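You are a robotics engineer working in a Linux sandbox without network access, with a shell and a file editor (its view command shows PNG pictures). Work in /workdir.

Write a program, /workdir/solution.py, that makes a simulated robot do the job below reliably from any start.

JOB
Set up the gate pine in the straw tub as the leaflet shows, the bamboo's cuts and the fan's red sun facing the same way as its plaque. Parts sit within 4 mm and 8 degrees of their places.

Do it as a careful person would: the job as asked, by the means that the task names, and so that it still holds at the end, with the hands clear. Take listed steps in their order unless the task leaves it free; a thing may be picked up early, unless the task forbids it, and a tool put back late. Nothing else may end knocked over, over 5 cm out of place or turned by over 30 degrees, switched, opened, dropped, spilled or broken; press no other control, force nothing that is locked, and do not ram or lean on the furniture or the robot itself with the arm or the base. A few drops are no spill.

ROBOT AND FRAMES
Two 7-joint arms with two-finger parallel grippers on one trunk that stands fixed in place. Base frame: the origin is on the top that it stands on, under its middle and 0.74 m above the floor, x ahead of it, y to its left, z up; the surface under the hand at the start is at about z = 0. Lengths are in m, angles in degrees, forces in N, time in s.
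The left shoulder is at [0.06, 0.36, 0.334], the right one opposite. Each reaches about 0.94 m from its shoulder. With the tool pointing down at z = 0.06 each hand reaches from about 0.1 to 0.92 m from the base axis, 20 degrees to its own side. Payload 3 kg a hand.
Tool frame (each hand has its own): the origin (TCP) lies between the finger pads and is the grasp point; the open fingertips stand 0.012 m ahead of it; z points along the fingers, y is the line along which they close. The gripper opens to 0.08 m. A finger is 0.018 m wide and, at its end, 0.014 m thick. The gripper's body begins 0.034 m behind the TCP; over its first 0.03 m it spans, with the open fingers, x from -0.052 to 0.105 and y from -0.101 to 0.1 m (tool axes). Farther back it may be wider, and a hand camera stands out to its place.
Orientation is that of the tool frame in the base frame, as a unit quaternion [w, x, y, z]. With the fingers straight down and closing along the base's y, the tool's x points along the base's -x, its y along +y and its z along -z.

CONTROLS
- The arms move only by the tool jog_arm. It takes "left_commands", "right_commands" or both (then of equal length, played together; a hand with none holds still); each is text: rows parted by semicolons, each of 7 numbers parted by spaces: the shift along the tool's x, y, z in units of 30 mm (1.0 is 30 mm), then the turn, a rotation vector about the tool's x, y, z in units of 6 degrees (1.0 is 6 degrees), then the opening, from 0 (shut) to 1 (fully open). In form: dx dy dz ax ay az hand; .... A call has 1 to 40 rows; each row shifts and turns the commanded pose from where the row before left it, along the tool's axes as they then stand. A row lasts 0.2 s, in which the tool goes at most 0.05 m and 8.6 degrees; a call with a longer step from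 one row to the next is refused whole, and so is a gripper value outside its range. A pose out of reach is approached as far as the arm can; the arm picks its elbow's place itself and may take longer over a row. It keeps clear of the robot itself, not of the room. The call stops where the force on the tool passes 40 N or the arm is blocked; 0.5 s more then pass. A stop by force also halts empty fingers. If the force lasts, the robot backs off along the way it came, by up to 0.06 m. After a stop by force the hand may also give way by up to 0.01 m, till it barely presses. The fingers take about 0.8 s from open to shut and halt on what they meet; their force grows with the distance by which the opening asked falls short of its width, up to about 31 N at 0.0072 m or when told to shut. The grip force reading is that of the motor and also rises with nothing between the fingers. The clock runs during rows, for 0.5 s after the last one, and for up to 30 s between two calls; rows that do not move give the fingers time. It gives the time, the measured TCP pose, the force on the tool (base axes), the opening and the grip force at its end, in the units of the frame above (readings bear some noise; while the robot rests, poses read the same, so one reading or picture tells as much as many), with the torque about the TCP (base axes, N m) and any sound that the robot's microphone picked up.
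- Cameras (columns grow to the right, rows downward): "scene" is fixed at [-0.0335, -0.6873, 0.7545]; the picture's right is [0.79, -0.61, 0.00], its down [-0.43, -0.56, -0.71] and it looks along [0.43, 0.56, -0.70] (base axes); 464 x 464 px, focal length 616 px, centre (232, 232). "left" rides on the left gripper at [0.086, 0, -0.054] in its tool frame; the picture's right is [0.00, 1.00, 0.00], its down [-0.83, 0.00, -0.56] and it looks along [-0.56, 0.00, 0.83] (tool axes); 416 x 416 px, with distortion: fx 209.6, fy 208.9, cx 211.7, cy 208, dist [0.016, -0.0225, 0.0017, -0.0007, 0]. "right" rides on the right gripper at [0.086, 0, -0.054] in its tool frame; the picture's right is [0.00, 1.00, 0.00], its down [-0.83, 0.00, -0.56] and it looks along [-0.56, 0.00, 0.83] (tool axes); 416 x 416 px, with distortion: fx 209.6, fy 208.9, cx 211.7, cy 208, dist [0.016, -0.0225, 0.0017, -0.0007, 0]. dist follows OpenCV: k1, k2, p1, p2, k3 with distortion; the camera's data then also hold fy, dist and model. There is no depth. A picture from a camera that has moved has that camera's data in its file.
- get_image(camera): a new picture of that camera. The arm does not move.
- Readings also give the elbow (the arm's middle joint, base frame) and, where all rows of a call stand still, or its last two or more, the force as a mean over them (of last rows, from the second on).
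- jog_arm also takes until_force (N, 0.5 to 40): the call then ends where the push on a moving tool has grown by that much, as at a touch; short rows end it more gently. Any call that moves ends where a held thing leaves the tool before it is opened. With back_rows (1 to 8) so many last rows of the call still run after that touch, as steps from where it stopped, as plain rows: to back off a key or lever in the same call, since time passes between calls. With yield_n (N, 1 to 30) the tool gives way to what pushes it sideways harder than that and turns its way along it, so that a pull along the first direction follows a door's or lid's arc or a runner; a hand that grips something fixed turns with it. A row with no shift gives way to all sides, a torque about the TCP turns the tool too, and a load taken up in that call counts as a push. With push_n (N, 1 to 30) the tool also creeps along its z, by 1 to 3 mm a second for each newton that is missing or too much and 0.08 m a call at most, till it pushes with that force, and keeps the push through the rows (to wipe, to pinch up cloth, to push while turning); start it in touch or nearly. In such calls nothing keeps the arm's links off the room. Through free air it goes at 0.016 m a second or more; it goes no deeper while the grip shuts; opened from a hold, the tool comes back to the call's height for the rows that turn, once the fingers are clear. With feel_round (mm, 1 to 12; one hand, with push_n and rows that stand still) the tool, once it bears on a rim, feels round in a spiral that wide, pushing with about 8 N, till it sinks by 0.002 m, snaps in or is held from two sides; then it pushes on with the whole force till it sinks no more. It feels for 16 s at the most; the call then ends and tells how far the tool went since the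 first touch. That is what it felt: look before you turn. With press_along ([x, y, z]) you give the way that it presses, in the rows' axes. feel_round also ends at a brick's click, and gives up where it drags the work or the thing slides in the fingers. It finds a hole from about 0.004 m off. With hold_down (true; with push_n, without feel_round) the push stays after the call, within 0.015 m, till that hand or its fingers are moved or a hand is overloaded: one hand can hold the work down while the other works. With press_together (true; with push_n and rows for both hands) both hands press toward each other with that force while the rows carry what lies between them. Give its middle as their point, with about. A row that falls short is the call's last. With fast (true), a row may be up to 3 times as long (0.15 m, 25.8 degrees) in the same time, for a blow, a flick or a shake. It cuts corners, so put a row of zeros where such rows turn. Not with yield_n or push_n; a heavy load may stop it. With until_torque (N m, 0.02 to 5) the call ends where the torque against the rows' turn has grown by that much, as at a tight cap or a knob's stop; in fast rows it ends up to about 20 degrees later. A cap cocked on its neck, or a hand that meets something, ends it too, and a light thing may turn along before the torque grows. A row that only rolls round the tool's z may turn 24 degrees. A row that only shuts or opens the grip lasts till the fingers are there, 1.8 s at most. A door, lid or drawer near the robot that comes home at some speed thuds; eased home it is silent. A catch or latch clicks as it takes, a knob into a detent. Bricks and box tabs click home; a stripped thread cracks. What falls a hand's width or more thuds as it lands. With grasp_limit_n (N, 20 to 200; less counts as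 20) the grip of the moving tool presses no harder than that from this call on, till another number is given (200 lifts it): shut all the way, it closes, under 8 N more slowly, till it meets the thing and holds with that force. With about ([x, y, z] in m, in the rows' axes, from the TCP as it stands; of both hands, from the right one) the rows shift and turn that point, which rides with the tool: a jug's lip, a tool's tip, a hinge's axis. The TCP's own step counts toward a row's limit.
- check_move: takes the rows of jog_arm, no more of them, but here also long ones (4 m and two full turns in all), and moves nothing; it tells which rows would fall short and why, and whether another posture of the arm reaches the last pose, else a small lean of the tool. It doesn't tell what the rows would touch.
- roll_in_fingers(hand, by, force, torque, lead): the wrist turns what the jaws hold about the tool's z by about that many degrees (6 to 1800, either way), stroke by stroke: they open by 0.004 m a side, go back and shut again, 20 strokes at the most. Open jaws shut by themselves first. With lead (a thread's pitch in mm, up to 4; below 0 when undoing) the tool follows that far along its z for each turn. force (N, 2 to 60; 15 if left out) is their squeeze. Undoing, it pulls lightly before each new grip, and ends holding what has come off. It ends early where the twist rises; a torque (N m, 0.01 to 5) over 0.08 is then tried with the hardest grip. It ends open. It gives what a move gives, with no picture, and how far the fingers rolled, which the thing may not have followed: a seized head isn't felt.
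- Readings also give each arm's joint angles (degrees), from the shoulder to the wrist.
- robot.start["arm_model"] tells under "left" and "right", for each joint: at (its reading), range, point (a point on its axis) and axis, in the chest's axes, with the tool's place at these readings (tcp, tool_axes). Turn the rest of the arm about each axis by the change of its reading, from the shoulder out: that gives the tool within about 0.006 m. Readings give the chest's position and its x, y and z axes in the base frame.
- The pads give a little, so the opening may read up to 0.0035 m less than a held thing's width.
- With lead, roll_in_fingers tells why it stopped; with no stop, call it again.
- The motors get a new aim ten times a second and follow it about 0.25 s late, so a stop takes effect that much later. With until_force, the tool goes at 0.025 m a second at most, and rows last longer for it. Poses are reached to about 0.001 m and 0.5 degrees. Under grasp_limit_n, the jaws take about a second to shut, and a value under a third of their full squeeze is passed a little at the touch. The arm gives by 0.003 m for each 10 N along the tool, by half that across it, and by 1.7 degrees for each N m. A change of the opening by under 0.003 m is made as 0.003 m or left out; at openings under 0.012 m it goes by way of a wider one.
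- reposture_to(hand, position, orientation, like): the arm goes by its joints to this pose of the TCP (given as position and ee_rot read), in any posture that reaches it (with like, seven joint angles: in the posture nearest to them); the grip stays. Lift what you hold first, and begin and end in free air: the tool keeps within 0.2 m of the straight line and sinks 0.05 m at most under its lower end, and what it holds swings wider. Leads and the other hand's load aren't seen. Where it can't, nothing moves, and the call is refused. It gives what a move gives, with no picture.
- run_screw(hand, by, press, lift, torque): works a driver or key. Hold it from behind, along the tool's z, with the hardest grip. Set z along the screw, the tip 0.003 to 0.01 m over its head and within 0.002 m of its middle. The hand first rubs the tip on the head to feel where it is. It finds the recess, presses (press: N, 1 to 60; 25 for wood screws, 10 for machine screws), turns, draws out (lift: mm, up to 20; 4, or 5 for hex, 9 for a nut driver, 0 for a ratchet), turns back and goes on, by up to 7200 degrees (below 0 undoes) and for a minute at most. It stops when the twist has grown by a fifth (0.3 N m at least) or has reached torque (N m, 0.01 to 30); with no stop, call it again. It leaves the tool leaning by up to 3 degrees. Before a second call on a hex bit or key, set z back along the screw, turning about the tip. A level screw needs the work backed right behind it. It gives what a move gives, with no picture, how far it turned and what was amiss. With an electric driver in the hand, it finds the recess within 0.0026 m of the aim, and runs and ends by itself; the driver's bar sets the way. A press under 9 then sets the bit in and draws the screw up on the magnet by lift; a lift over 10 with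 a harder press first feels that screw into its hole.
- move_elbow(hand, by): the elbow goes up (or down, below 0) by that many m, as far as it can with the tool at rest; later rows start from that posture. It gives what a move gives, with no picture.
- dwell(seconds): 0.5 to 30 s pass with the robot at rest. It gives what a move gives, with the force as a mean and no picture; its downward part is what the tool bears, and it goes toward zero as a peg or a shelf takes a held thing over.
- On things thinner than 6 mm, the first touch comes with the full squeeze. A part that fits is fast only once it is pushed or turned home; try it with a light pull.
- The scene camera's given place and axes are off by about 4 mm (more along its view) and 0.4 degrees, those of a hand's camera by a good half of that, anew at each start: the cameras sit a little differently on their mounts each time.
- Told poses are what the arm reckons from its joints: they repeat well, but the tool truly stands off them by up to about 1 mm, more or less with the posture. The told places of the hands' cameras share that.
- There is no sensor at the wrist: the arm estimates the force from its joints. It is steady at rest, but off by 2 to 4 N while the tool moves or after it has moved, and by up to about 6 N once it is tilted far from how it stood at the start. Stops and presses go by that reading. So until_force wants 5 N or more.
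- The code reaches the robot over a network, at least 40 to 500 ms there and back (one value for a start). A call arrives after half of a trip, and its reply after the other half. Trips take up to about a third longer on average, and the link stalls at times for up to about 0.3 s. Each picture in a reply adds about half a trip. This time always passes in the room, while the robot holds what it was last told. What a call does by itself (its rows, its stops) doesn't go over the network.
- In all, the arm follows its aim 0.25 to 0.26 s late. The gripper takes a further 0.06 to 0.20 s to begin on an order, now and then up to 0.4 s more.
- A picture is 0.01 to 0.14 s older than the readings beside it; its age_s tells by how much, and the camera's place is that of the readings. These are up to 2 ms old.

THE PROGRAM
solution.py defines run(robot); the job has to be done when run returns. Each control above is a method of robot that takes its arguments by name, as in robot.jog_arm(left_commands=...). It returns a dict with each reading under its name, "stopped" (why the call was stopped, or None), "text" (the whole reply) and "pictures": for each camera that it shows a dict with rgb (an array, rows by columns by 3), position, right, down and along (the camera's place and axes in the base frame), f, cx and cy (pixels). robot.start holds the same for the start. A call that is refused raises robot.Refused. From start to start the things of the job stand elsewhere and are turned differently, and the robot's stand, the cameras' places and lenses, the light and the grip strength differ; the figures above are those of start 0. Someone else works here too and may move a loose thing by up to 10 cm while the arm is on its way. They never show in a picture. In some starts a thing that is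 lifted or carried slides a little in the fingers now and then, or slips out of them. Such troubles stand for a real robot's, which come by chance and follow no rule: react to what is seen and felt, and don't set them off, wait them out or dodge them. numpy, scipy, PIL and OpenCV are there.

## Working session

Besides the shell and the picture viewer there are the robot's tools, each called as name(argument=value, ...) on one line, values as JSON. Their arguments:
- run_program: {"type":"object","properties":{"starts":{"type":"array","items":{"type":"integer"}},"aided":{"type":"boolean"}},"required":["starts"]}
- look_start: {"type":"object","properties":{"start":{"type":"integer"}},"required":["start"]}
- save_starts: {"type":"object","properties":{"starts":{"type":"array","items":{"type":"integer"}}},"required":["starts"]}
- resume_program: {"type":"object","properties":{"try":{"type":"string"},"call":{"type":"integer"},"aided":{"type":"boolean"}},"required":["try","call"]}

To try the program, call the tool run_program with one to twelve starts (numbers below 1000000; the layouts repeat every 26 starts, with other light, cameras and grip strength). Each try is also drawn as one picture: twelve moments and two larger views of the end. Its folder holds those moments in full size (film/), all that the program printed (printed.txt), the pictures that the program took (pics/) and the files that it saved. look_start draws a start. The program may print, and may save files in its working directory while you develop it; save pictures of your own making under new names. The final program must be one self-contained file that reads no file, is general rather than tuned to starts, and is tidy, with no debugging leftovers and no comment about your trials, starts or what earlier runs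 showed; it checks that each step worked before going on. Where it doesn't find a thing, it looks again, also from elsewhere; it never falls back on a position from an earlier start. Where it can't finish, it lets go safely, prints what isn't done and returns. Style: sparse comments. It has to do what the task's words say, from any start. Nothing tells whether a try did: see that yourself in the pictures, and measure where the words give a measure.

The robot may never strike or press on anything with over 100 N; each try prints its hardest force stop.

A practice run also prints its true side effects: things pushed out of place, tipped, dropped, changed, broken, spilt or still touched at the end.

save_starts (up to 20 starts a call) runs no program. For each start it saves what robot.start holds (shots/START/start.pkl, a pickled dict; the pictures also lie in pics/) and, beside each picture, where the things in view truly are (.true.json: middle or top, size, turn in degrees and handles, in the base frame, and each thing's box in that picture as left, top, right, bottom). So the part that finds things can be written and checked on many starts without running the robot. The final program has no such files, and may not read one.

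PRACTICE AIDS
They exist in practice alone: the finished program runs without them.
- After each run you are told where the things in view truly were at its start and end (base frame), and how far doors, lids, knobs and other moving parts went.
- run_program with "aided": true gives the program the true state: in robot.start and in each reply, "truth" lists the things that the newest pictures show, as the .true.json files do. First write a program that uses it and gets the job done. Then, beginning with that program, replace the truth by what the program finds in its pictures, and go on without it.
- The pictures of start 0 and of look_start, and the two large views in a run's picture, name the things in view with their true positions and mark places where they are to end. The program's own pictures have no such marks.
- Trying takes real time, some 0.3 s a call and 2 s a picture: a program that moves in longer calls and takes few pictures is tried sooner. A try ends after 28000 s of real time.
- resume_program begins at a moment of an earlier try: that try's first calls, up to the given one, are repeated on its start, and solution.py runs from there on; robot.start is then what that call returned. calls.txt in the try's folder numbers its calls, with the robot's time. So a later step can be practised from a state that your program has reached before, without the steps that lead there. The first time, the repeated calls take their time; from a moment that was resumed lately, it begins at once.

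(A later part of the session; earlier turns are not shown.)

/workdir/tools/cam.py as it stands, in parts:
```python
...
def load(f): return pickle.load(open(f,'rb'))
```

```bash
cd /workdir && wc -l src/* tools/* && cat src/a_geom.py src/b_arm.py
```

```text
  187 src/a_geom.py
  201 src/b_arm.py
   65 src/c_things.py
  144 src/e_cell.py
   45 tools/base.py
   23 tools/cam.py
   32 tools/collect.py
   32 tools/fake.py
    9 tools/mos.py
   10 tools/sum.py
   14 tools/truth.py
  762 total
"""Sets up the gate pine: poles, rope ring, pine sprigs, then fan, cabbage and berries."""
import itertools
from collections import namedtuple

import cv2
import numpy as np
from scipy.optimize import least_squares
from scipy.spatial.transform import Rotation

RNG = np.random.default_rng(1)
DEG = np.pi / 180
X, Y, Z = np.eye(3)


class Trouble(Exception):
    """A step did not work out."""


# ---------------------------------------------------------------- geometry

def unit(v):
    return v / (np.linalg.norm(v, axis=-1, keepdims=True) + 1e-12)


def length(v):
    return np.linalg.norm(v, axis=-1)


def rot(axis, angle):
    angle = np.asarray(angle, float)
    i, j = (axis + 1) % 3, (axis + 2) % 3
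    R = np.zeros(angle.shape + (3, 3))
    R[..., axis, axis] = 1
    R[..., i, i] = R[..., j, j] = np.cos(angle)
    R[..., j, i] = np.sin(angle)
    R[..., i, j] = -R[..., j, i]
    return R


def pose(p=(0, 0, 0), R=np.eye(3)):
    p = np.asarray(p, float)
    T = np.zeros(np.broadcast_shapes(p.shape[:-1], R.shape[:-2]) + (4, 4))
    T[..., :3, :3], T[..., :3, 3], T[..., 3, 3] = R, p, 1
    return T


def spin(angle):
    return pose(R=rot(2, angle))


def place(T):
    return T[..., :3, 3]


def axes(T):
    return T[..., :3, :3]


def flip(R):
    return np.swapaxes(R, -1, -2)


def inverse(T):
    return pose(-(flip(axes(T)) @ place(T)[..., None])[..., 0], flip(axes(T)))


def apply(T, points):
    return points @ flip(axes(T)) + place(T)[..., None, :]


def shifted(T, by):
    return pose(place(T) + by, axes(T))


def to_matrix(vector):
    return Rotation.from_rotvec(vector.reshape(-1, 3)).as_matrix().reshape(vector.shape + (3,))


def to_vector(R):
    return Rotation.from_matrix(R.reshape(-1, 3, 3)).as_rotvec().reshape(R.shape[:-1])


def angle_between(a, b):
    return np.arccos(np.clip((unit(a) * unit(b)).sum(-1), -1, 1))


def heading(T):
    return np.arctan2(T[..., 1, 0], T[..., 0, 0])


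def wrap(angle):
    return (angle + np.pi) % (2 * np.pi) - np.pi


def between(A, B, step, turn):
    """Poses from just after A to B."""
    d, w = place(B) - place(A), to_vector(axes(B) @ axes(A).T)
    n = int(max(length(d) / step, length(w) / turn)) + 1
    t = np.arange(1, n + 1)[:, None] / n
    return pose(place(A) + t * d, to_matrix(t * w) @ axes(A))


def circle(radius, z=0.0, n=36):
    a = np.arange(n) * 2 * np.pi / n
    return np.c_[radius * np.cos(a), radius * np.sin(a), np.full(n, z)]


def product(*ranges):
    return np.array(list(itertools.product(*ranges)), float)


# A solid is a box, or with a radius a cylinder along its z.
Solid = namedtuple("Solid", "pose half radius")


def box(xs, ys, zs, frame=np.eye(4)):
    span = np.array([xs, ys, zs], float)
    return Solid(frame @ pose(span.mean(1)), np.ptp(span, axis=1) / 2, 0.0)


def rod(a, b, radius):
    a, b = np.array(a, float), np.array(b, float)
    z = unit(b - a)
    x = unit(np.cross(np.eye(3)[np.argmin(abs(z))], z))
    return Solid(pose((a + b) / 2, np.c_[x, np.cross(z, x), z]),
                 np.array([radius, radius, length(b - a) / 2]), radius)


def column(radius, low, high):
    return rod((0, 0, low), (0, 0, high), radius)


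def moved(T, solids):
    return [s._replace(pose=T @ s.pose) for s in solids]


def balls_of(solids):
    """Rows of centre and radius that fill the solids."""
    out = []
    for s in solids:
        if s.radius:
            r = s.radius
            reach = max(s.half[2] - 0.7 * r, 0)
            centres = np.linspace(-reach, reach, int(np.ceil(2 * reach / max(0.8 * r, 0.012))) + 1)[:, None] * Z
        else:
            r = s.half.min() * (0.15 if s.half.min() < 0.008 else 0.35)
            counts = np.ceil(2 * (s.half - r) / max(2.6 * r, 0.011)).astype(int) + 1
            grid = product(*[np.linspace(-1, 1, n) for n in counts])
            centres = grid[abs(grid).max(1) > 0.999] * (s.half - r)
        out.append(np.c_[apply(s.pose, centres), np.full(len(centres), r)])
    return np.vstack(out)


def distance(points, solids, far):
    """Signed distance of each point to the nearest solid, cut off at far."""
    flat = np.ascontiguousarray(points.reshape(-1, 3).T, np.float32)
    out = np.full(flat.shape[1], far, np.float32)
    if not out.size:
        return out.reshape(points.shape[:-1])
    low, high = flat.min(1), flat.max(1)
    for s in solids:
        centre, reach = place(s.pose), abs(axes(s.pose)) @ s.half + far
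        a, b = (centre - reach).astype(np.float32), (centre + reach).astype(np.float32)
        if (a > high).any() or (b < low).any():
            continue
        near = np.flatnonzero((flat[2] < b[2]) & (flat[2] > a[2]) & (flat[1] < b[1])
                              & (flat[1] > a[1]) & (flat[0] < b[0]) & (flat[0] > a[0]))
        q = abs(axes(s.pose).T @ (flat[:, near] - centre[:, None]))
        if s.radius:
            q = np.array([np.hypot(q[0], q[1]) - s.radius, q[2] - s.half[2]])
        else:
            q -= s.half[:, None]
        d = np.sqrt((np.maximum(q, 0) ** 2).sum(0)) + np.minimum(q.max(0), 0)
        out[near] = np.minimum(out[near], d)
    return out.reshape(points.shape[:-1])


def gap(T, balls, solids):
    """Least room, up to 0.05, between balls that ride on the poses T and the solids."""
    out = 0.05
    for some in (balls[balls[:, 3] <= 0.013], balls[balls[:, 3] > 0.013]):
        if len(some):
            room = distance(apply(T, some[:, :3]), solids, some[:, 3].max() + 0.05) - some[:, 3]
            out = np.minimum(out, room.min(-1))
    return out


# ---------------------------------------------------------------- the arms

JOINT_OFFSETS = np.array([[0, 0, 0], [0, 0, 0], [0, 0, 0], [0.0825, 0, 0.316],
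                          [-0.0825, 0, 0.384], [0, 0, 0], [-0.088, 0, 0]])
WRIST_TO_TCP = 0.207
JOINT_WEIGHTS = np.array([1.0, 1.0, 0.8, 0.8, 0.5, 0.5, 0.3])
REST = np.array([0, -55, 0, 125, 0, 100, 0]) * DEG
OPEN = 0.08
PALM = [box((-0.024, 0.024), (-0.102, 0.102), (-0.1, -0.033)),
        box((-0.053, -0.02), (-0.018, 0.018), (-0.087, -0.04)),
        rod((0.093, 0, -0.092), (0.093, 0, -0.046), 0.021),
        rod((0.02, 0, -0.098), (0.085, 0, -0.072), 0.012)]
WRIST = [column(0.047, -0.285, -0.09), rod((0, -0.09, -0.125), (0, 0.09, -0.125), 0.032)]


def fingers(width):
    pads = [box((-0.009, 0.009), (s * width / 2, s * (width / 2 + 0.014)), (-0.008, 0.012)) for s in (-1, 1)]
    backs = [rod((0, s * (width / 2 + 0.008), -0.006), (0, s * (width / 2 + 0.016), -0.04), 0.0115)
             for s in (-1, 1)]
    return pads + backs


def hand_balls(width):
    return balls_of(fingers(width) + PALM + WRIST)


class Arm:
    """Kinematics, shape and last known state of one arm."""

    def __init__(self, name, start):
        model = start["arm_model"][name]
        self.name = name
        self.side = side = 1 if name == "right" else -1
        self.shoulder = np.array(start["chest position"]) + model["point"][0]
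        self.limits = np.array(model["range"]).T * DEG
        self.links = {
            0: [rod((0, -0.11, 0), (0, 0.11, 0), 0.068)],
            2: [rod((0, 0, 0.03), (0, 0, 0.28), 0.066), rod((0, 0, 0.2), (0.0825, 0, 0.316), 0.064)],
            3: [rod((0, -0.115, 0), (0, 0.115, 0), 0.062), rod((0, 0, 0), (-0.0825, 0, 0.11), 0.064),
                rod((-0.0825, 0, 0.02), (-0.0825, 0, 0.13), 0.06)],
            4: [rod((0, 0, -0.3), (0, 0, -0.17), 0.06), rod((0, side * 0.04, -0.2), (0, side * 0.08, 0), 0.045),
                rod((0, -side * 0.05, 0), (0, side * 0.13, 0), 0.056)],
            5: [rod((0, 0, 0), (-0.1, 0, 0), 0.052)]}
        self.link_balls = {k: balls_of(solids) for k, solids in self.links.items()}
        foot = pose(self.shoulder * [1, 1, 0])
        self.base = moved(foot, [column(0.072, 0, 0.16), column(0.068, 0.16, 0.34),
                                 box((-0.155, 0.025), (-0.095, 0.095), (0, 0.03)),
                                 box((-0.15, 0), (-0.07, 0.07), (0, 0.12))])
        self.held = None
        self.grip = np.eye(4)
        self.opening = 1.0
        self.eye = np.eye(4)
        self.read(start)

    def read(self, reply):
        w, x, y, z = reply[self.name + "_ee_rot"]
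        self.tool = pose(reply[self.name + "_position"], Rotation.from_quat([x, y, z, w]).as_matrix())
        self.q = np.array(reply[self.name + "_joint angles"]) * DEG
        self.width = reply[self.name + "_gripper_width"]
        self.force = np.array(reply[self.name + "_force"])

    def frames(self, q):
        """The seven link frames and the tool's."""
        T, out = pose(self.shoulder), []
        for k, offset in enumerate(JOINT_OFFSETS):
            T = T @ pose(offset, rot(1, q[..., k]) if k % 2 else rot(2, self.side * q[..., k]))
            out.append(T)
        return out + [T @ pose(WRIST_TO_TCP * Z)]

    def solids(self, q=None, width=None):
        F = self.frames(self.q if q is None else q)
        hand = fingers(self.width if width is None else width) + PALM + WRIST
        return moved(F[7], hand) + [s for k, link in self.links.items() for s in moved(F[k], link)]

    def slack(self, q):
        """How far the joints are from their ends and the elbow from being stretched."""
        ends = np.minimum(q - self.limits[0], self.limits[1] - q).min(-1)
        return np.minimum(ends, q[..., 3] - 35 * DEG)

    def postures(self, tools, step=9 * DEG):
        """Postures that reach the tool poses, and for each the index of its pose."""
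        last = np.arange(self.limits[0, 6] + 10 * DEG, self.limits[1, 6] - 8 * DEG, step)
        index = np.repeat(np.arange(len(tools)), len(last))
        q7 = np.tile(last, len(tools))
        R6 = axes(tools)[index] @ rot(2, -self.side * q7)
        d = place(tools)[index] - WRIST_TO_TCP * R6[..., 2] - R6 @ JOINT_OFFSETS[6] - self.shoulder
        upper, fore = JOINT_OFFSETS[3], JOINT_OFFSETS[4]
        with np.errstate(invalid="ignore"):
            cosine = (length(d) ** 2 - upper @ upper - fore @ fore) / (2 * length(upper) * length(fore))
            q4 = np.arccos(cosine) + angle_between(upper, fore)
            d4, d6 = rot(1, -q4) @ upper + fore, np.einsum("nij,ni->nj", R6, d)
            swing = np.arccos(d4[:, 2] / np.hypot(d6[:, 0], d6[:, 2]))
        out = []
        for wrist, shoulder in product((1, -1), (1, -1)):
            q6 = wrap(wrist * swing - np.arctan2(d6[:, 0], d6[:, 2]))
            d5 = np.einsum("nij,nj->ni", rot(1, q6), d6)
            q5 = wrap(np.arctan2(0, d4[:, 0]) - np.arctan2(d5[:, 1], d5[:, 0]))
            R3 = R6 @ rot(1, -q6) @ rot(2, -q5) @ rot(1, -q4)
            q1 = np.arctan2(shoulder * R3[:, 1, 2], shoulder * R3[:, 0, 2])
            q2 = shoulder * np.arccos(np.clip(R3[:, 2, 2], -1, 1))
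            q3 = np.arctan2(shoulder * R3[:, 2, 1], -shoulder * R3[:, 2, 0])
            out.append(np.c_[self.side * q1, q2, self.side * q3, q4, self.side * q5, q6, q7])
        q, index = np.vstack(out), np.tile(index, 4)
        good = (self.slack(q) > 5 * DEG) & (abs(q[:, 0]) < 120 * DEG) & (abs(q[:, 2]) < 125 * DEG)
        return q[good], index[good]

    def jacobian(self, q):
        F = self.frames(q)
        turn = np.stack([T[..., :3, 1] if k % 2 else self.side * T[..., :3, 2] for k, T in enumerate(F[:7])], -2)
        lever = place(F[7])[..., None, :] - np.stack([place(T) for T in F[:7]], -2)
        return F[7], flip(np.concatenate([np.cross(turn, lever), turn], -1))

    def follow(self, q, tools):
        """The postures through which the arm jogs along the tool poses, and whether it keeps up."""
        out, good = [], np.ones(q.shape[:-1], bool)
        for goal in tools:
            for _ in range(2):
                T, J = self.jacobian(q)
                error = np.concatenate([place(goal) - place(T), to_vector(axes(goal) @ flip(axes(T)))], -1)
                q = q + (flip(J) @ np.linalg.solve(J @ flip(J) + 1e-5 * np.eye(6), error[..., None]))[..., 0]
            good &= (length(error) < 0.006) & (self.slack(q) > 3 * DEG)
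            out.append(q)
        return np.array(out), good

    def ease(self, q):
        """From 0 to 1: how freely the tool can move on from these postures."""
        J = self.jacobian(q)[1]
        least = np.sqrt(np.maximum(np.linalg.eigvalsh(J @ flip(J))[..., 0], 0))
        return np.clip(np.minimum(least / 0.1, self.slack(q) / (20 * DEG)), 0, 1)

    def link_room(self, q, solids):
        F = self.frames(q)
        rooms = [gap(F[k], self.link_balls[k], solids) for k in (2, 3, 4, 5)]
        return np.min(rooms, axis=0)

    def own_room(self, q, balls):
        """Room between what rides on the tool and the arm's own links."""
        F = self.frames(q)
        rooms = [gap(F[7], balls, self.base)] + [gap(F[k], self.link_balls[k], self.base) for k in (4, 5)]
        rooms += [gap(inverse(F[k]) @ F[7], balls, self.links[k]) for k in (0, 2, 3)]
        rooms += [gap(inverse(F[0]) @ F[k], self.link_balls[k], self.links[0]) for k in (4, 5)]
        front = balls[balls[:, 2] > -0.1]
        rooms.append(gap(inverse(F[4]) @ F[7], front, self.links[4]) + 0.01)
        return np.min(rooms, axis=0)

    def room(self, q, balls, solids):
        """Least room of the whole arm; the links have to keep a little more than the hand."""
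        links = self.link_room(q, solids) - 0.008
        return np.minimum.reduce([gap(self.frames(q)[7], balls, solids), links, self.own_room(q, balls)])


def joint_distance(a, b):
    return length((a - b) * JOINT_WEIGHTS)


def joint_path(arm, start, goal, balls, solids, margin=0.03):
    """Corners of a clear path in joint space, or None."""
    ends = np.array([start, goal])
    tight = arm.room(ends, balls, solids) - 0.002

    def free_share(a, b):
        t = np.linspace(0, 1, int(joint_distance(a, b) / 0.03) + 2)
        q = a + t[:, None] * (b - a)
        need = np.minimum(margin, (tight + 0.04 * joint_distance(q[:, None], ends)).min(1))
        blocked = np.flatnonzero(arm.room(q, balls, solids) < need)
        return t[max(blocked[0] - 2, 0)] if len(blocked) else 1.0

    def grow(tree, target):
        nodes, parents = tree
        near = int(np.argmin(joint_distance(np.array(nodes), target)))
        share = free_share(nodes[near], target)
        if share > 0:
            nodes.append(nodes[near] + share * (target - nodes[near]))
            parents.append(near)
        return share

    def branch(tree):
        out, k = [], len(tree[0]) - 1
        while k >= 0:
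            out.append(tree[0][k])
            k = tree[1][k]
        return out

    if free_share(start, goal) == 1:
        return [goal]
    trees = ([start], [-1]), ([goal], [-1])
    for n in range(600):
        one, other = trees[n % 2], trees[1 - n % 2]
        mix = RNG.dirichlet([1, 1, 1]) @ np.array([start, goal, REST])
        target = mix + RNG.normal(size=7) * min(0.15 + n * 0.01, 1.0)
        target = np.clip(target, arm.limits[0] + 0.15, arm.limits[1] - 0.15)
        if grow(one, target) > 0 and grow(other, one[0][-1]) == 1:
            path = branch(trees[0])[::-1] + branch(trees[1])[1:]
            out, k = [], 0
            while k < len(path) - 1:
                k = next((j for j in range(len(path) - 1, k + 1, -1) if free_share(path[k], path[j]) == 1), k + 1)
                out.append(path[k])
            return out
    return None
```

```bash
cd /workdir && cat src/c_things.py src/e_cell.py tools/truth.py tools/collect.py
```

```text
# ---------------------------------------------------------------- the things

TUB_TOP = 0.075
POLE_RADIUS, CUT_HEIGHT = 0.014, 0.048
STEM_RADIUS = 0.005
RING_RADIUS, ROPE_RADIUS = 0.045, 0.006
BIG_HOLE, SMALL_HOLE = 0.0148, 0.0058
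POLES = {"tall pole": 0.235, "medium pole": 0.2, "short pole": 0.165}
# Stem length, whole length, radius of the head.
SPRIGS = {"pine": (0.083, 0.155, 0.019), "berry": (0.075, 0.122, 0.018), "cabbage": (0.065, 0.096, 0.022)}
FAN_STEM, FAN_LENGTH = 0.082, 0.125
# In the tub's frame, with the plaque towards -y.
HOLES = {"tall pole": np.array([0, 0.022, TUB_TOP]),
         "medium pole": np.array([-0.017, -0.011, TUB_TOP]),
         "short pole": np.array([0.017, -0.011, TUB_TOP])}
HOLES.update({name: rot(2, a * DEG) @ [0.07, 0, TUB_TOP] for name, a in
              (("left pine", 160), ("right pine", 20), ("fan", -35), ("cabbage", -90), ("berry", -145))})
POLE_STAND_HOLES = np.array([[0.055, 0, 0.008], [0, 0, 0.008], [-0.055, 0, 0.008]])
SPRIG_STAND_HOLES = np.array([[0.07, 0.04, 0.006], [0, 0.04, 0.006], [-0.07, 0.04, 0.006],
                              [0.035, -0.04, 0.006], [-0.035, -0.04, 0.006]])
LEAFLET_FACE = pose((0, -0.0965, 0), rot(0, 60 * DEG))

TABLE = box((-0.1, 1), (-1, 1), (-0.2, 0))
WALLS = [box((0.755, 1.5), (-1.5, 1.5), (0, 2)), box((-1, 1), (0.695, 1.5), (0, 2))]
POST = [column(0.052, 0, 0.08), box((-0.125, 0.076), (-0.034, 0.034), (0.065, 0.125)),
        rod((-0.012, 0, 0.11), (-0.19, 0, 1.0), 0.022), box((-0.25, -0.03), (-0.07, 0.07), (0.9, 1.15))]
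UNSEEN = box((0.12, 0.8), (-0.65, 0.7), (0, 0.27))


def solids_of(kind):
    if kind in POLES:
        tall = POLES[kind]
        return [column(POLE_RADIUS, 0, tall - CUT_HEIGHT / 2),
                rod((0, 0.005, tall - CUT_HEIGHT / 2 - 0.01), (0, 0.005, tall - 0.01), 0.011),
                rod((0, 0.008, tall - 0.015), (0, 0.008, tall), 0.006)]
    if kind in SPRIGS:
        stem, whole, radius = SPRIGS[kind]
        return [column(STEM_RADIUS, 0, stem), column(radius, stem + 0.001, whole)]
    if kind == "ring":
        rope = circle(RING_RADIUS + 0.0005, n=16)
        return [rod(a, b, ROPE_RADIUS + 0.0005) for a, b in zip(rope, np.roll(rope, 1, 0))]
    return {"fan": [column(STEM_RADIUS, 0, FAN_STEM + 0.005),
                    box((-0.016, 0.016), (-0.002, 0.002), (FAN_STEM + 0.005, FAN_LENGTH)),
                    box((-0.03, 0.03), (-0.002, 0.002), (FAN_STEM + 0.018, FAN_LENGTH - 0.003))],
            "tub": [column(0.088, 0, TUB_TOP)],
            "pole stand": [box((-0.095, 0.095), (-0.045, 0.045), (0, 0.04))],
            "sprig stand": [box((-0.1, 0.1), (-0.065, 0.065), (0, 0.042))],
            "leaflet": [box((-0.213, 0.213), (0, 0.31), (-0.12, 0.004), LEAFLET_FACE)],
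            "pot": [column(0.082, 0, 0.143)],
            "twine": [column(0.039, 0, 0.073)]}[kind]


class Thing:
    """Something on the table; its pose is None until it is found."""

    def __init__(self, kind, where=None):
        self.kind, self.pose = kind, where
        self.shape = solids_of(kind)
        self.balls = balls_of(self.shape)
        self.hole = None

    def solids(self):
        return [] if self.pose is None else moved(self.pose, self.shape)


# ---------------------------------------------------------------- moving and looking

CAMERA = pose((0.086, 0, -0.054), np.c_[Y, unit(np.array([-0.827, 0, -0.562])), unit(np.array([-0.562, 0, 0.827]))])


def aimed(at, target, roll):
    """Tool poses that put the hand's camera at a place and the target a little above its picture's middle."""
    along = unit(target - at)
    level = unit(np.cross(along, X) + 1e-6 * Y)
    R = np.stack([level, np.cross(along, level), along], -1) @ rot(2, roll) @ rot(0, -6 * DEG)
    return pose(at, R) @ inverse(CAMERA)


class Cell:
    """The robot, what it knows of the table, and safe moves among those things."""

    def __init__(self, robot):
        self.robot = robot
        self.left, self.right = self.arms = [Arm(name, robot.start) for name in ("left", "right")]
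        self.things = []
        scene = robot.start["pictures"]["scene"]["position"]
        self.fixed = [TABLE, rod(scene - 0.03 * Z, scene + 0.08 * Z, 0.05)] + WALLS + POST
        self.unknown = [UNSEEN]

    def other(self, arm):
        return self.right if arm is self.left else self.left

    def obstacles(self, arm, skip=(), partner=True):
        other = self.other(arm)
        skip = list(skip) + [arm.held] + ([] if partner else [other.held])
        out = self.fixed + self.unknown + other.base + (other.solids() if partner else [])
        return out + [s for thing in self.things if thing not in skip for s in thing.solids()]

    def carried(self, arm):
        """The balls of the hand and of what it holds."""
        if not arm.held:
            return hand_balls(arm.width)
        return np.vstack([hand_balls(arm.width), balls_of(moved(inverse(arm.grip), arm.held.shape))])

    def note(self, reply):
        for arm in self.arms:
            arm.read(reply)
            if arm.held:
                arm.held.pose = arm.tool @ inverse(arm.grip)
        return reply["stopped"]

    def jog(self, arm, tools, step=0.02, turn=5 * DEG, **options):
        """Straight moves through the tool poses; gives the reason if the arm was stopped."""
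        rows, last = [], arm.tool
        for goal in tools:
            for T in between(last, goal, step, turn):
                D = inverse(last) @ T
                rows.append([*place(D) / 0.03, *to_vector(axes(D)) / (6 * DEG), arm.opening])
                last = T
        for k in range(0, len(rows), 40):
            text = ";".join(" ".join(f"{v:.4f}" for v in row) for row in rows[k:k + 40])
            stopped = self.note(self.robot.jog_arm(**{arm.name + "_commands": text}, **options))
            if stopped:
                return stopped
        return None

    def set_fingers(self, arm, width, **options):
        arm.opening = float(np.clip(width / OPEN, 0, 1))
        return self.jog(arm, [arm.tool] * 2, **options)

    def hop(self, arm, q):
        T = arm.frames(q)[7]
        x, y, z, w = Rotation.from_matrix(axes(T)).as_quat().tolist()
        try:
            reply = self.robot.reposture_to(hand=arm.name, position=place(T).tolist(),
                                            orientation=[w, x, y, z], like=(q / DEG).tolist())
        except self.robot.Refused as refusal:
            raise Trouble(f"the {arm.name} arm refused a move: {refusal}")
        stopped = self.note(reply)
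        if stopped or length(place(arm.tool) - place(T)) > 0.01:
            raise Trouble(f"the {arm.name} arm was stopped on its way: {stopped}")

    def hops(self, arm, start, goal):
        """Splits a joint move until the tool stays near the straight line in each piece."""
        t = np.linspace(0, 1, 15)[:, None]
        p = place(arm.frames(start + t * (goal - start))[7])
        stray, sink = length(p - (p[0] + t * (p[-1] - p[0]))).max(), min(p[0, 2], p[-1, 2]) - p[:, 2].min()
        if stray < 0.12 and sink < 0.025 and abs(goal - start).max() < 170 * DEG:
            return [goal]
        middle = (start + goal) / 2
        return self.hops(arm, start, middle) + self.hops(arm, middle, goal)

    def travel(self, arm, goal):
        if joint_distance(arm.q, goal) < 0.01:
            return
        balls = self.carried(arm)
        path = joint_path(arm, arm.q, goal, balls, self.obstacles(arm))
        if path is None:
            raise Trouble(f"no clear way for the {arm.name} arm")
        for a, b in zip([arm.q] + path, path):
            for q in self.hops(arm, a, b):
                self.hop(arm, q)

    def rest(self, arm):
        if joint_distance(arm.q, REST) > 0.15:
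            self.travel(arm, REST)

    def nearest_posture(self, arm, tools, cost=0.0, margin=0.03):
        """Of the postures with room to spare at these tool poses, the one that is cheapest to go to."""
        solids, balls = self.obstacles(arm), self.carried(arm)
        keep = np.flatnonzero(gap(tools, balls, solids) > margin)
        q, index = arm.postures(tools[keep], 14 * DEG)
        price = np.broadcast_to(cost, len(tools))[keep[index]] + joint_distance(q, arm.q) \
            + 0.4 * joint_distance(q, REST) + 2 * (1 - arm.ease(q))
        order = np.argsort(price)
        for k in range(0, len(order), 150):
            some = order[k:k + 150]
            good = np.flatnonzero(arm.room(q[some], balls, solids) > margin * 0.8)
            if len(good):
                return q[some[good[0]]], price[some[good[0]]]
        return None, np.inf

    def in_sight(self, eyes, points, solids):
        """For each eye, the share of the points that nothing hides."""
        way = eyes[:, None] - points
        reach = np.minimum(np.arange(0.012, 0.3, 0.008), length(way)[..., None] - 0.01)
        ray = points[:, None] + unit(way)[:, :, None] * reach[..., None]
        return (distance(ray, solids, 0.004).min(-1) > 0.002).mean(-1)

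    def view(self, arm, points, reach, heights=(45, 60, 75), avoid=(), skip=(), extra=None):
        """A posture from which the arm's camera sees the points, from another side than the places to avoid."""
        target = points.mean(0)
        up, around, far = product(heights, range(0, 360, 20), (reach, reach * 1.35)).T
        eyes = target + far[:, None] * (rot(2, around * DEG) @ rot(1, -up * DEG) @ X)
        cost = 12 * (1 - self.in_sight(eyes, points, self.obstacles(arm, skip))) + 2 * (far / reach - 1)
        for before in avoid:
            apart = np.sin(angle_between(eyes - target, before - target))
            cost += 12 * np.maximum(0.7 - apart, 0)
        if extra:
            cost += extra(eyes)
        best = np.argsort(cost)[:50]
        pick, roll = product(best, range(0, 360, 30)).T
        pick = pick.astype(int)
        return self.nearest_posture(arm, aimed(eyes[pick], target, roll * DEG), cost[pick])

    def snap(self, arm):
        return self.robot.get_image(camera=arm.name)["pictures"][arm.name]


KINDS={'straw tub':'tub','tall bamboo pole':'tall pole','medium bamboo pole':'medium pole','short bamboo pole':'short pole','straw rope ring':'ring','pine sprig':'pine','berry sprig':'berry','ornamental cabbage':'cabbage','gold fan':'fan','leaflet':'leaflet','sprig stand':'sprig stand','pole stand':'pole stand','clay flower pot':'pot','twine ball':'twine'}
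def true_pose(t):
    k=KINDS[t['name']]; R=rot(2,t['yaw']*DEG)@rot(0,t['tilt']*DEG); c=np.array(t['centre'],float)
    off={'tub':[0,.003,-.0375],'ring':[0,0,0]}.get(k,[0,0,-t['size'][2]/2])
    return k,pose(c+R@off,R)
def merge_truth(old,new):
    out=list(old)
    for t in new or []:
        if t['name'] not in KINDS: continue
        same=[o for o in out if o['name']==t['name']]
        if t['name']=='pine sprig':
            same=[o for o in same if np.linalg.norm(np.array(o['centre'])-t['centre'])<.03]
        out=[o for o in out if not any(o is s for s in same)]+[t]
    return out
import pickle
def run(robot):
    c=Cell(robot); truth=[merge_truth([],robot.start['truth'])]; log=[]
    def snap(arm,tag):
        r=robot.get_image(camera=arm.name); truth[0]=merge_truth(truth[0],r.get('truth'))
        log.append(dict(tag=tag,arm=arm.name,pic=r['pictures'][arm.name],truth=list(truth[0]),tool=arm.tool,q={a.name:a.q for a in c.arms},width=arm.width))
        return log[-1]['pic']
    for a in c.arms: c.jog(a,[shifted(a.tool,[-.03,0,max(.4-a.tool[2,3],0)])],step=.04)
    for a in c.arms: c.rest(a)
    for a in c.arms:
        s=-a.side
        for at,to,roll in (((.33,.24*s,.48),(.22,.22*s,0),180),((.38,.33*s,.5),(.42,.33*s,0),0),((.45,.07*s,.5),(.43,.05*s,0),0)):
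            d=np.array([-30,-15,0,15,30]); q,_=c.nearest_posture(a,aimed(np.array([at]*5),np.array(to),(d+roll)*DEG),abs(d)/30)
            c.travel(a,q); snap(a,'survey')
        c.rest(a)
    c.things=[Thing(*true_pose(t)) for t in truth[0]]; c.unknown=[]
    print([t.kind for t in c.things])
    tub=[t for t in c.things if t.kind=='tub'][0]
    for a in c.arms:
        seen=[]
        for k in range(3):
            q,_=c.view(a,apply(tub.pose,np.array(list(HOLES.values()))),.19,(55,70),seen,[tub]); c.travel(a,q); seen.append(snap(a,'tub')['position'])
        for t in c.things:
            if t.kind in('tall pole','ring','pine','berry','cabbage','fan') and (t.pose[1,3]>0)==(a is c.left):
                seen=[]
                pts=apply(t.pose,t.balls[::2,:3])
                if t.kind=='tall pole': pts=pts[-6:]
                if t.kind=='fan': pts=pts[pts[:,2]>.06]
                for k in range(2):
                    q,_=c.view(a,pts,.17,(30,45,60,75),seen,[t]); c.travel(a,q); seen.append(snap(a,t.kind)['position'])
        c.rest(a)
    pickle.dump(dict(log=log,start=robot.start),open('data.pkl','wb'))
```

```bash
cd /workdir && cat tools/cam.py tools/mos.py tools/fake.py tools/sum.py; ls runs; ls runs/009_start30 runs/009_start30/pics | head -80
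```

```text
import numpy as np, cv2, pickle, glob
def K(p): return np.array([[p['f'],0,p['cx']],[0,p.get('fy',p['f']),p['cy']],[0,0,1.]])
def Rc(p): return np.c_[p['right'],p['down'],p['along']]
def proj(p,X):
    X=np.asarray(X,float); sh=X.shape[:-1]
    d=(X.reshape(-1,3)-p['position'])@Rc(p)
    return cv2.projectPoints(d,np.zeros(3),np.zeros(3),K(p),np.array(p.get('dist',[0]*5),float))[0].reshape(sh+(2,))
def rays(p,uv):
    n=cv2.undistortPoints(np.asarray(uv,float).reshape(-1,1,2),K(p),np.array(p.get('dist',[0]*5),float)).reshape(-1,2)
    return np.c_[n,np.ones(len(n))]@Rc(p).T
def onz(p,uv,z):
    d=rays(p,uv); return p['position']+d*((z-p['position'][2])/d[:,2])[:,None]
def ortho(p,o,ex,ey,w,h,res):
    u,v=np.meshgrid((np.arange(w)-w/2)*res,(np.arange(h)-h/2)*res)
    m=proj(p,np.array(o)+u[...,None]*np.array(ex)+v[...,None]*np.array(ey)).astype('f4')
    return cv2.remap(p['rgb'],m[...,0],m[...,1],cv2.INTER_CUBIC)
def grid(im,res,step=.01):
    im=im.copy(); h,w=im.shape[:2]; o=im.copy()
    for k in range(-60,61):
        x=int(round(w/2+k*step/res)); y=int(round(h/2+k*step/res)); c=(255,0,0) if k==0 else (0,255,255) if k%5==0 else (0,120,255)
        cv2.line(o,(x,0),(x,h),c,1); cv2.line(o,(0,y),(w,y),c,1)
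    return cv2.addWeighted(im,.7,o,.3,0)
def load(f): return pickle.load(open(f,'rb'))
import sys
from PIL import Image
# mos.py out cols scale rot files...
out,cols,sc,rot=sys.argv[1],int(sys.argv[2]),float(sys.argv[3]),int(sys.argv[4]); fs=sys.argv[5:]
ims=[Image.open(f).convert('RGB').rotate(rot) for f in fs]
w=int(max(i.width for i in ims)*sc); h=int(max(i.height for i in ims)*sc)
W=Image.new('RGB',(w*cols,h*((len(ims)+cols-1)//cols)))
for k,i in enumerate(ims): W.paste(i.resize((int(i.width*sc),int(i.height*sc)),Image.LANCZOS),(k%cols*w,k//cols*h))
W.save(out)
# kinematic stand-in for the robot (no physics, no pictures); exec after the sources
import pickle, json
def layout(s):
    T=[]
    for c in ['scene','left','right']:
        T=merge_truth(T,json.load(open(f'/workdir/shots/{s}/pics/000_{c}.true.json'))['things'])
    return T
class Fake:
    class Refused(Exception): pass
    def __init__(s,n,truth=None):
        s.start=pickle.load(open(f'/workdir/shots/{n}/start.pkl','rb')); s.truth=truth or layout(n); s.start['truth']=s.truth
        s.arms={h:Arm(h,s.start) for h in('left','right')}; s.t=0; s.calls=0; s.pics=0
    def reply(s):
        s.calls+=1; r={'stopped':None,'time_s':s.t,'text':''}
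        for h,a in s.arms.items():
            T=a.frames(a.q)[7]; x,y,z,w=Rotation.from_matrix(axes(T)).as_quat()
            r.update({h+'_position':place(T),h+'_ee_rot':[w,x,y,z],h+'_joint angles':a.q/DEG,h+'_gripper_width':a.width,h+'_force':[0,0,0]})
        return r
    def jog_arm(s,left_commands=None,right_commands=None,**k):
        for h,c in(('left',left_commands),('right',right_commands)):
            if not c: continue
            a=s.arms[h]; T=a.frames(a.q)[7]
            for row in c.split(';'):
                v=np.array(row.split(),float); T=T@pose(v[:3]*.03,to_matrix(v[3:6]*6*DEG)); s.t+=.2
                q,g=a.follow(a.q,[T,T]); a.q=q[-1]; a.width=v[6]*.08
                if not g: print('FAKE: jog falls short',h,np.round(a.q/DEG))
        s.t+=.7; return s.reply()
    def reposture_to(s,hand,position,orientation,like):
        a=s.arms[hand]; q=np.array(like)*DEG; s.t+=.9+abs(q-a.q).max()/DEG/43; a.q=q; return s.reply()
    def get_image(s,camera):
        s.pics+=1; a=s.arms[camera]; C=a.frames(a.q)[7]@CAMERA; p=dict(s.start['pictures'][camera]); p.update(position=place(C),right=C[:3,0],down=C[:3,1],along=C[:3,2])
        return {'pictures':{camera:p},'truth':s.truth}
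import json,glob,pickle
for s in range(26):
    th={}
    for c in ['scene','left','right']:
        for t in json.load(open(f'shots/{s}/pics/000_{c}.true.json'))['things']:
            th[(t['name'],tuple(t['centre']))]=t
    d=pickle.load(open(f'shots/{s}/start.pkl','rb'))
    print('==',s,d['left_position'],d['right_position'],d['pictures']['scene']['position'],d['pictures']['scene']['along'],d['pictures']['scene']['f'],d['pictures']['left']['f'])
    for k,t in sorted(th.items()):
        print('  ',t['name'],t['centre'],t['size'],t['yaw'],t['tilt'])
002_start1
004_start2
005_start1
006_start4
007_start30
008_start30
009_start30
009_start33
009_start35
009_start37
009_start39
009_start42
009_start46
009_start49
009_start50
009_start51
runs/009_start30:
calls.txt
data.pkl
film
film.png
pics
printed.txt
solution.py

runs/009_start30/pics:
000_left.json
000_left.png
000_right.json
000_right.png
000_scene.json
000_scene.png
007_left.json
007_left.png
010_left.json
010_left.png
012_left.json
012_left.png
016_right.json
016_right.png
019_right.json
019_right.png
021_right.json
021_right.png
026_left.json
026_left.png
029_left.json
029_left.png
031_left.json
031_left.png
033_left.json
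033_left.png
036_left.json
036_left.png
039_left.json
039_left.png
042_left.json
042_left.png
045_left.json
045_left.png
049_left.json
049_left.png
055_right.json
055_right.png
058_right.json
058_right.png
060_right.json
060_right.png
064_right.json
064_right.png
066_right.json
066_right.png
070_right.json
070_right.png
072_right.json
072_right.png
074_right.json
074_right.png
078_right.json
078_right.png
080_right.json
080_right.png
083_right.json
083_right.png
```

View /workdir/start0/pics/000_scene.png

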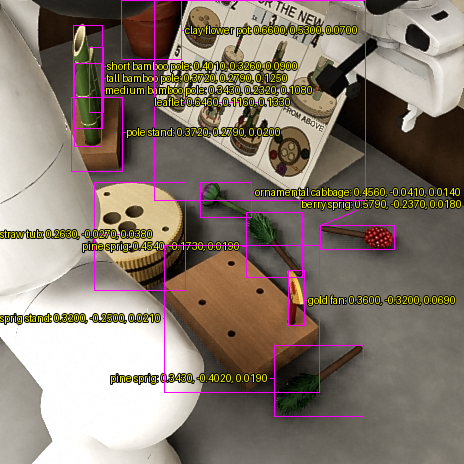

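```bash
cd /workdir && python3 -c "
import json
d=json.load(open('shots/4/pics/000_scene.true.json'))
print({k:v for k,v in d.items() if k!='things'})
for t in d['things'][:6]: print(t)
"; tail -n 4 runs/009_start50/calls.txt | cut -c1-400; tail -n 3 runs/009_start50/printed.txt | cut -c1-500; tail -n 4 runs/009_start51/calls.txt | cut -c1-400; tail -n 3 runs/009_start51/printed.txt | cut -c1-500
```

```text
{'time_s': 0.0}
{'name': 'straw tub', 'centre': [0.356, 0.016, 0.038], 'size': [0.174, 0.18, 0.075], 'yaw': -102.0, 'tilt': 0, 'foot_top_z': [0.0, 0.075], 'box': [177, 207, 278, 313]}
{'name': 'tall bamboo pole', 'centre': [0.394, 0.246, 0.125], 'size': [0.028, 0.028, 0.235], 'yaw': -67.0, 'tilt': 0, 'foot_top_z': [0.008, 0.243], 'box': [92, 143, 127, 217]}
{'name': 'medium bamboo pole', 'centre': [0.383, 0.192, 0.108], 'size': [0.028, 0.028, 0.2], 'yaw': -142.0, 'tilt': 0, 'foot_top_z': [0.008, 0.208], 'box': [126, 171, 151, 230]}
{'name': 'short bamboo pole', 'centre': [0.405, 0.3, 0.09], 'size': [0.028, 0.028, 0.165], 'yaw': -82.0, 'tilt': 0, 'foot_top_z': [0.008, 0.173], 'box': [76, 154, 104, 205]}
{'name': 'straw rope ring', 'centre': [0.13, 0.106, 0.007], 'size': [0.102, 0.102, 0.014], 'yaw': -10.0, 'tilt': 0, 'foot_top_z': [0.0, 0.014], 'box': [110, 339, 168, 396]}
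{'name': 'pine sprig', 'centre': [0.153, -0.051, 0.019], 'size': [0.038, 0.038, 0.155], 'yaw': 17.0, 'tilt': 90, 'foot_top_z': [0.0, 0.038], 'box': [183, 368, 273, 393]}
54 89.8 s reposture_to
55 90.0 s get_image
56 94.2 s reposture_to
57 96.5 s reposture_to
  File "solution.py", line 526, in hop
    raise Trouble(f"the {arm.name} arm refused a move: {refusal}")
<run_path>.Trouble: the right arm refused a move: it found no way there; nothing moved
63 129.2 s reposture_to
64 132.7 s reposture_to
65 136.4 s reposture_to
66 138.3 s reposture_to
  File "solution.py", line 526, in hop
    raise Trouble(f"the {arm.name} arm refused a move: {refusal}")
<run_path>.Trouble: the right arm refused a move: it found no way there; nothing moved
```

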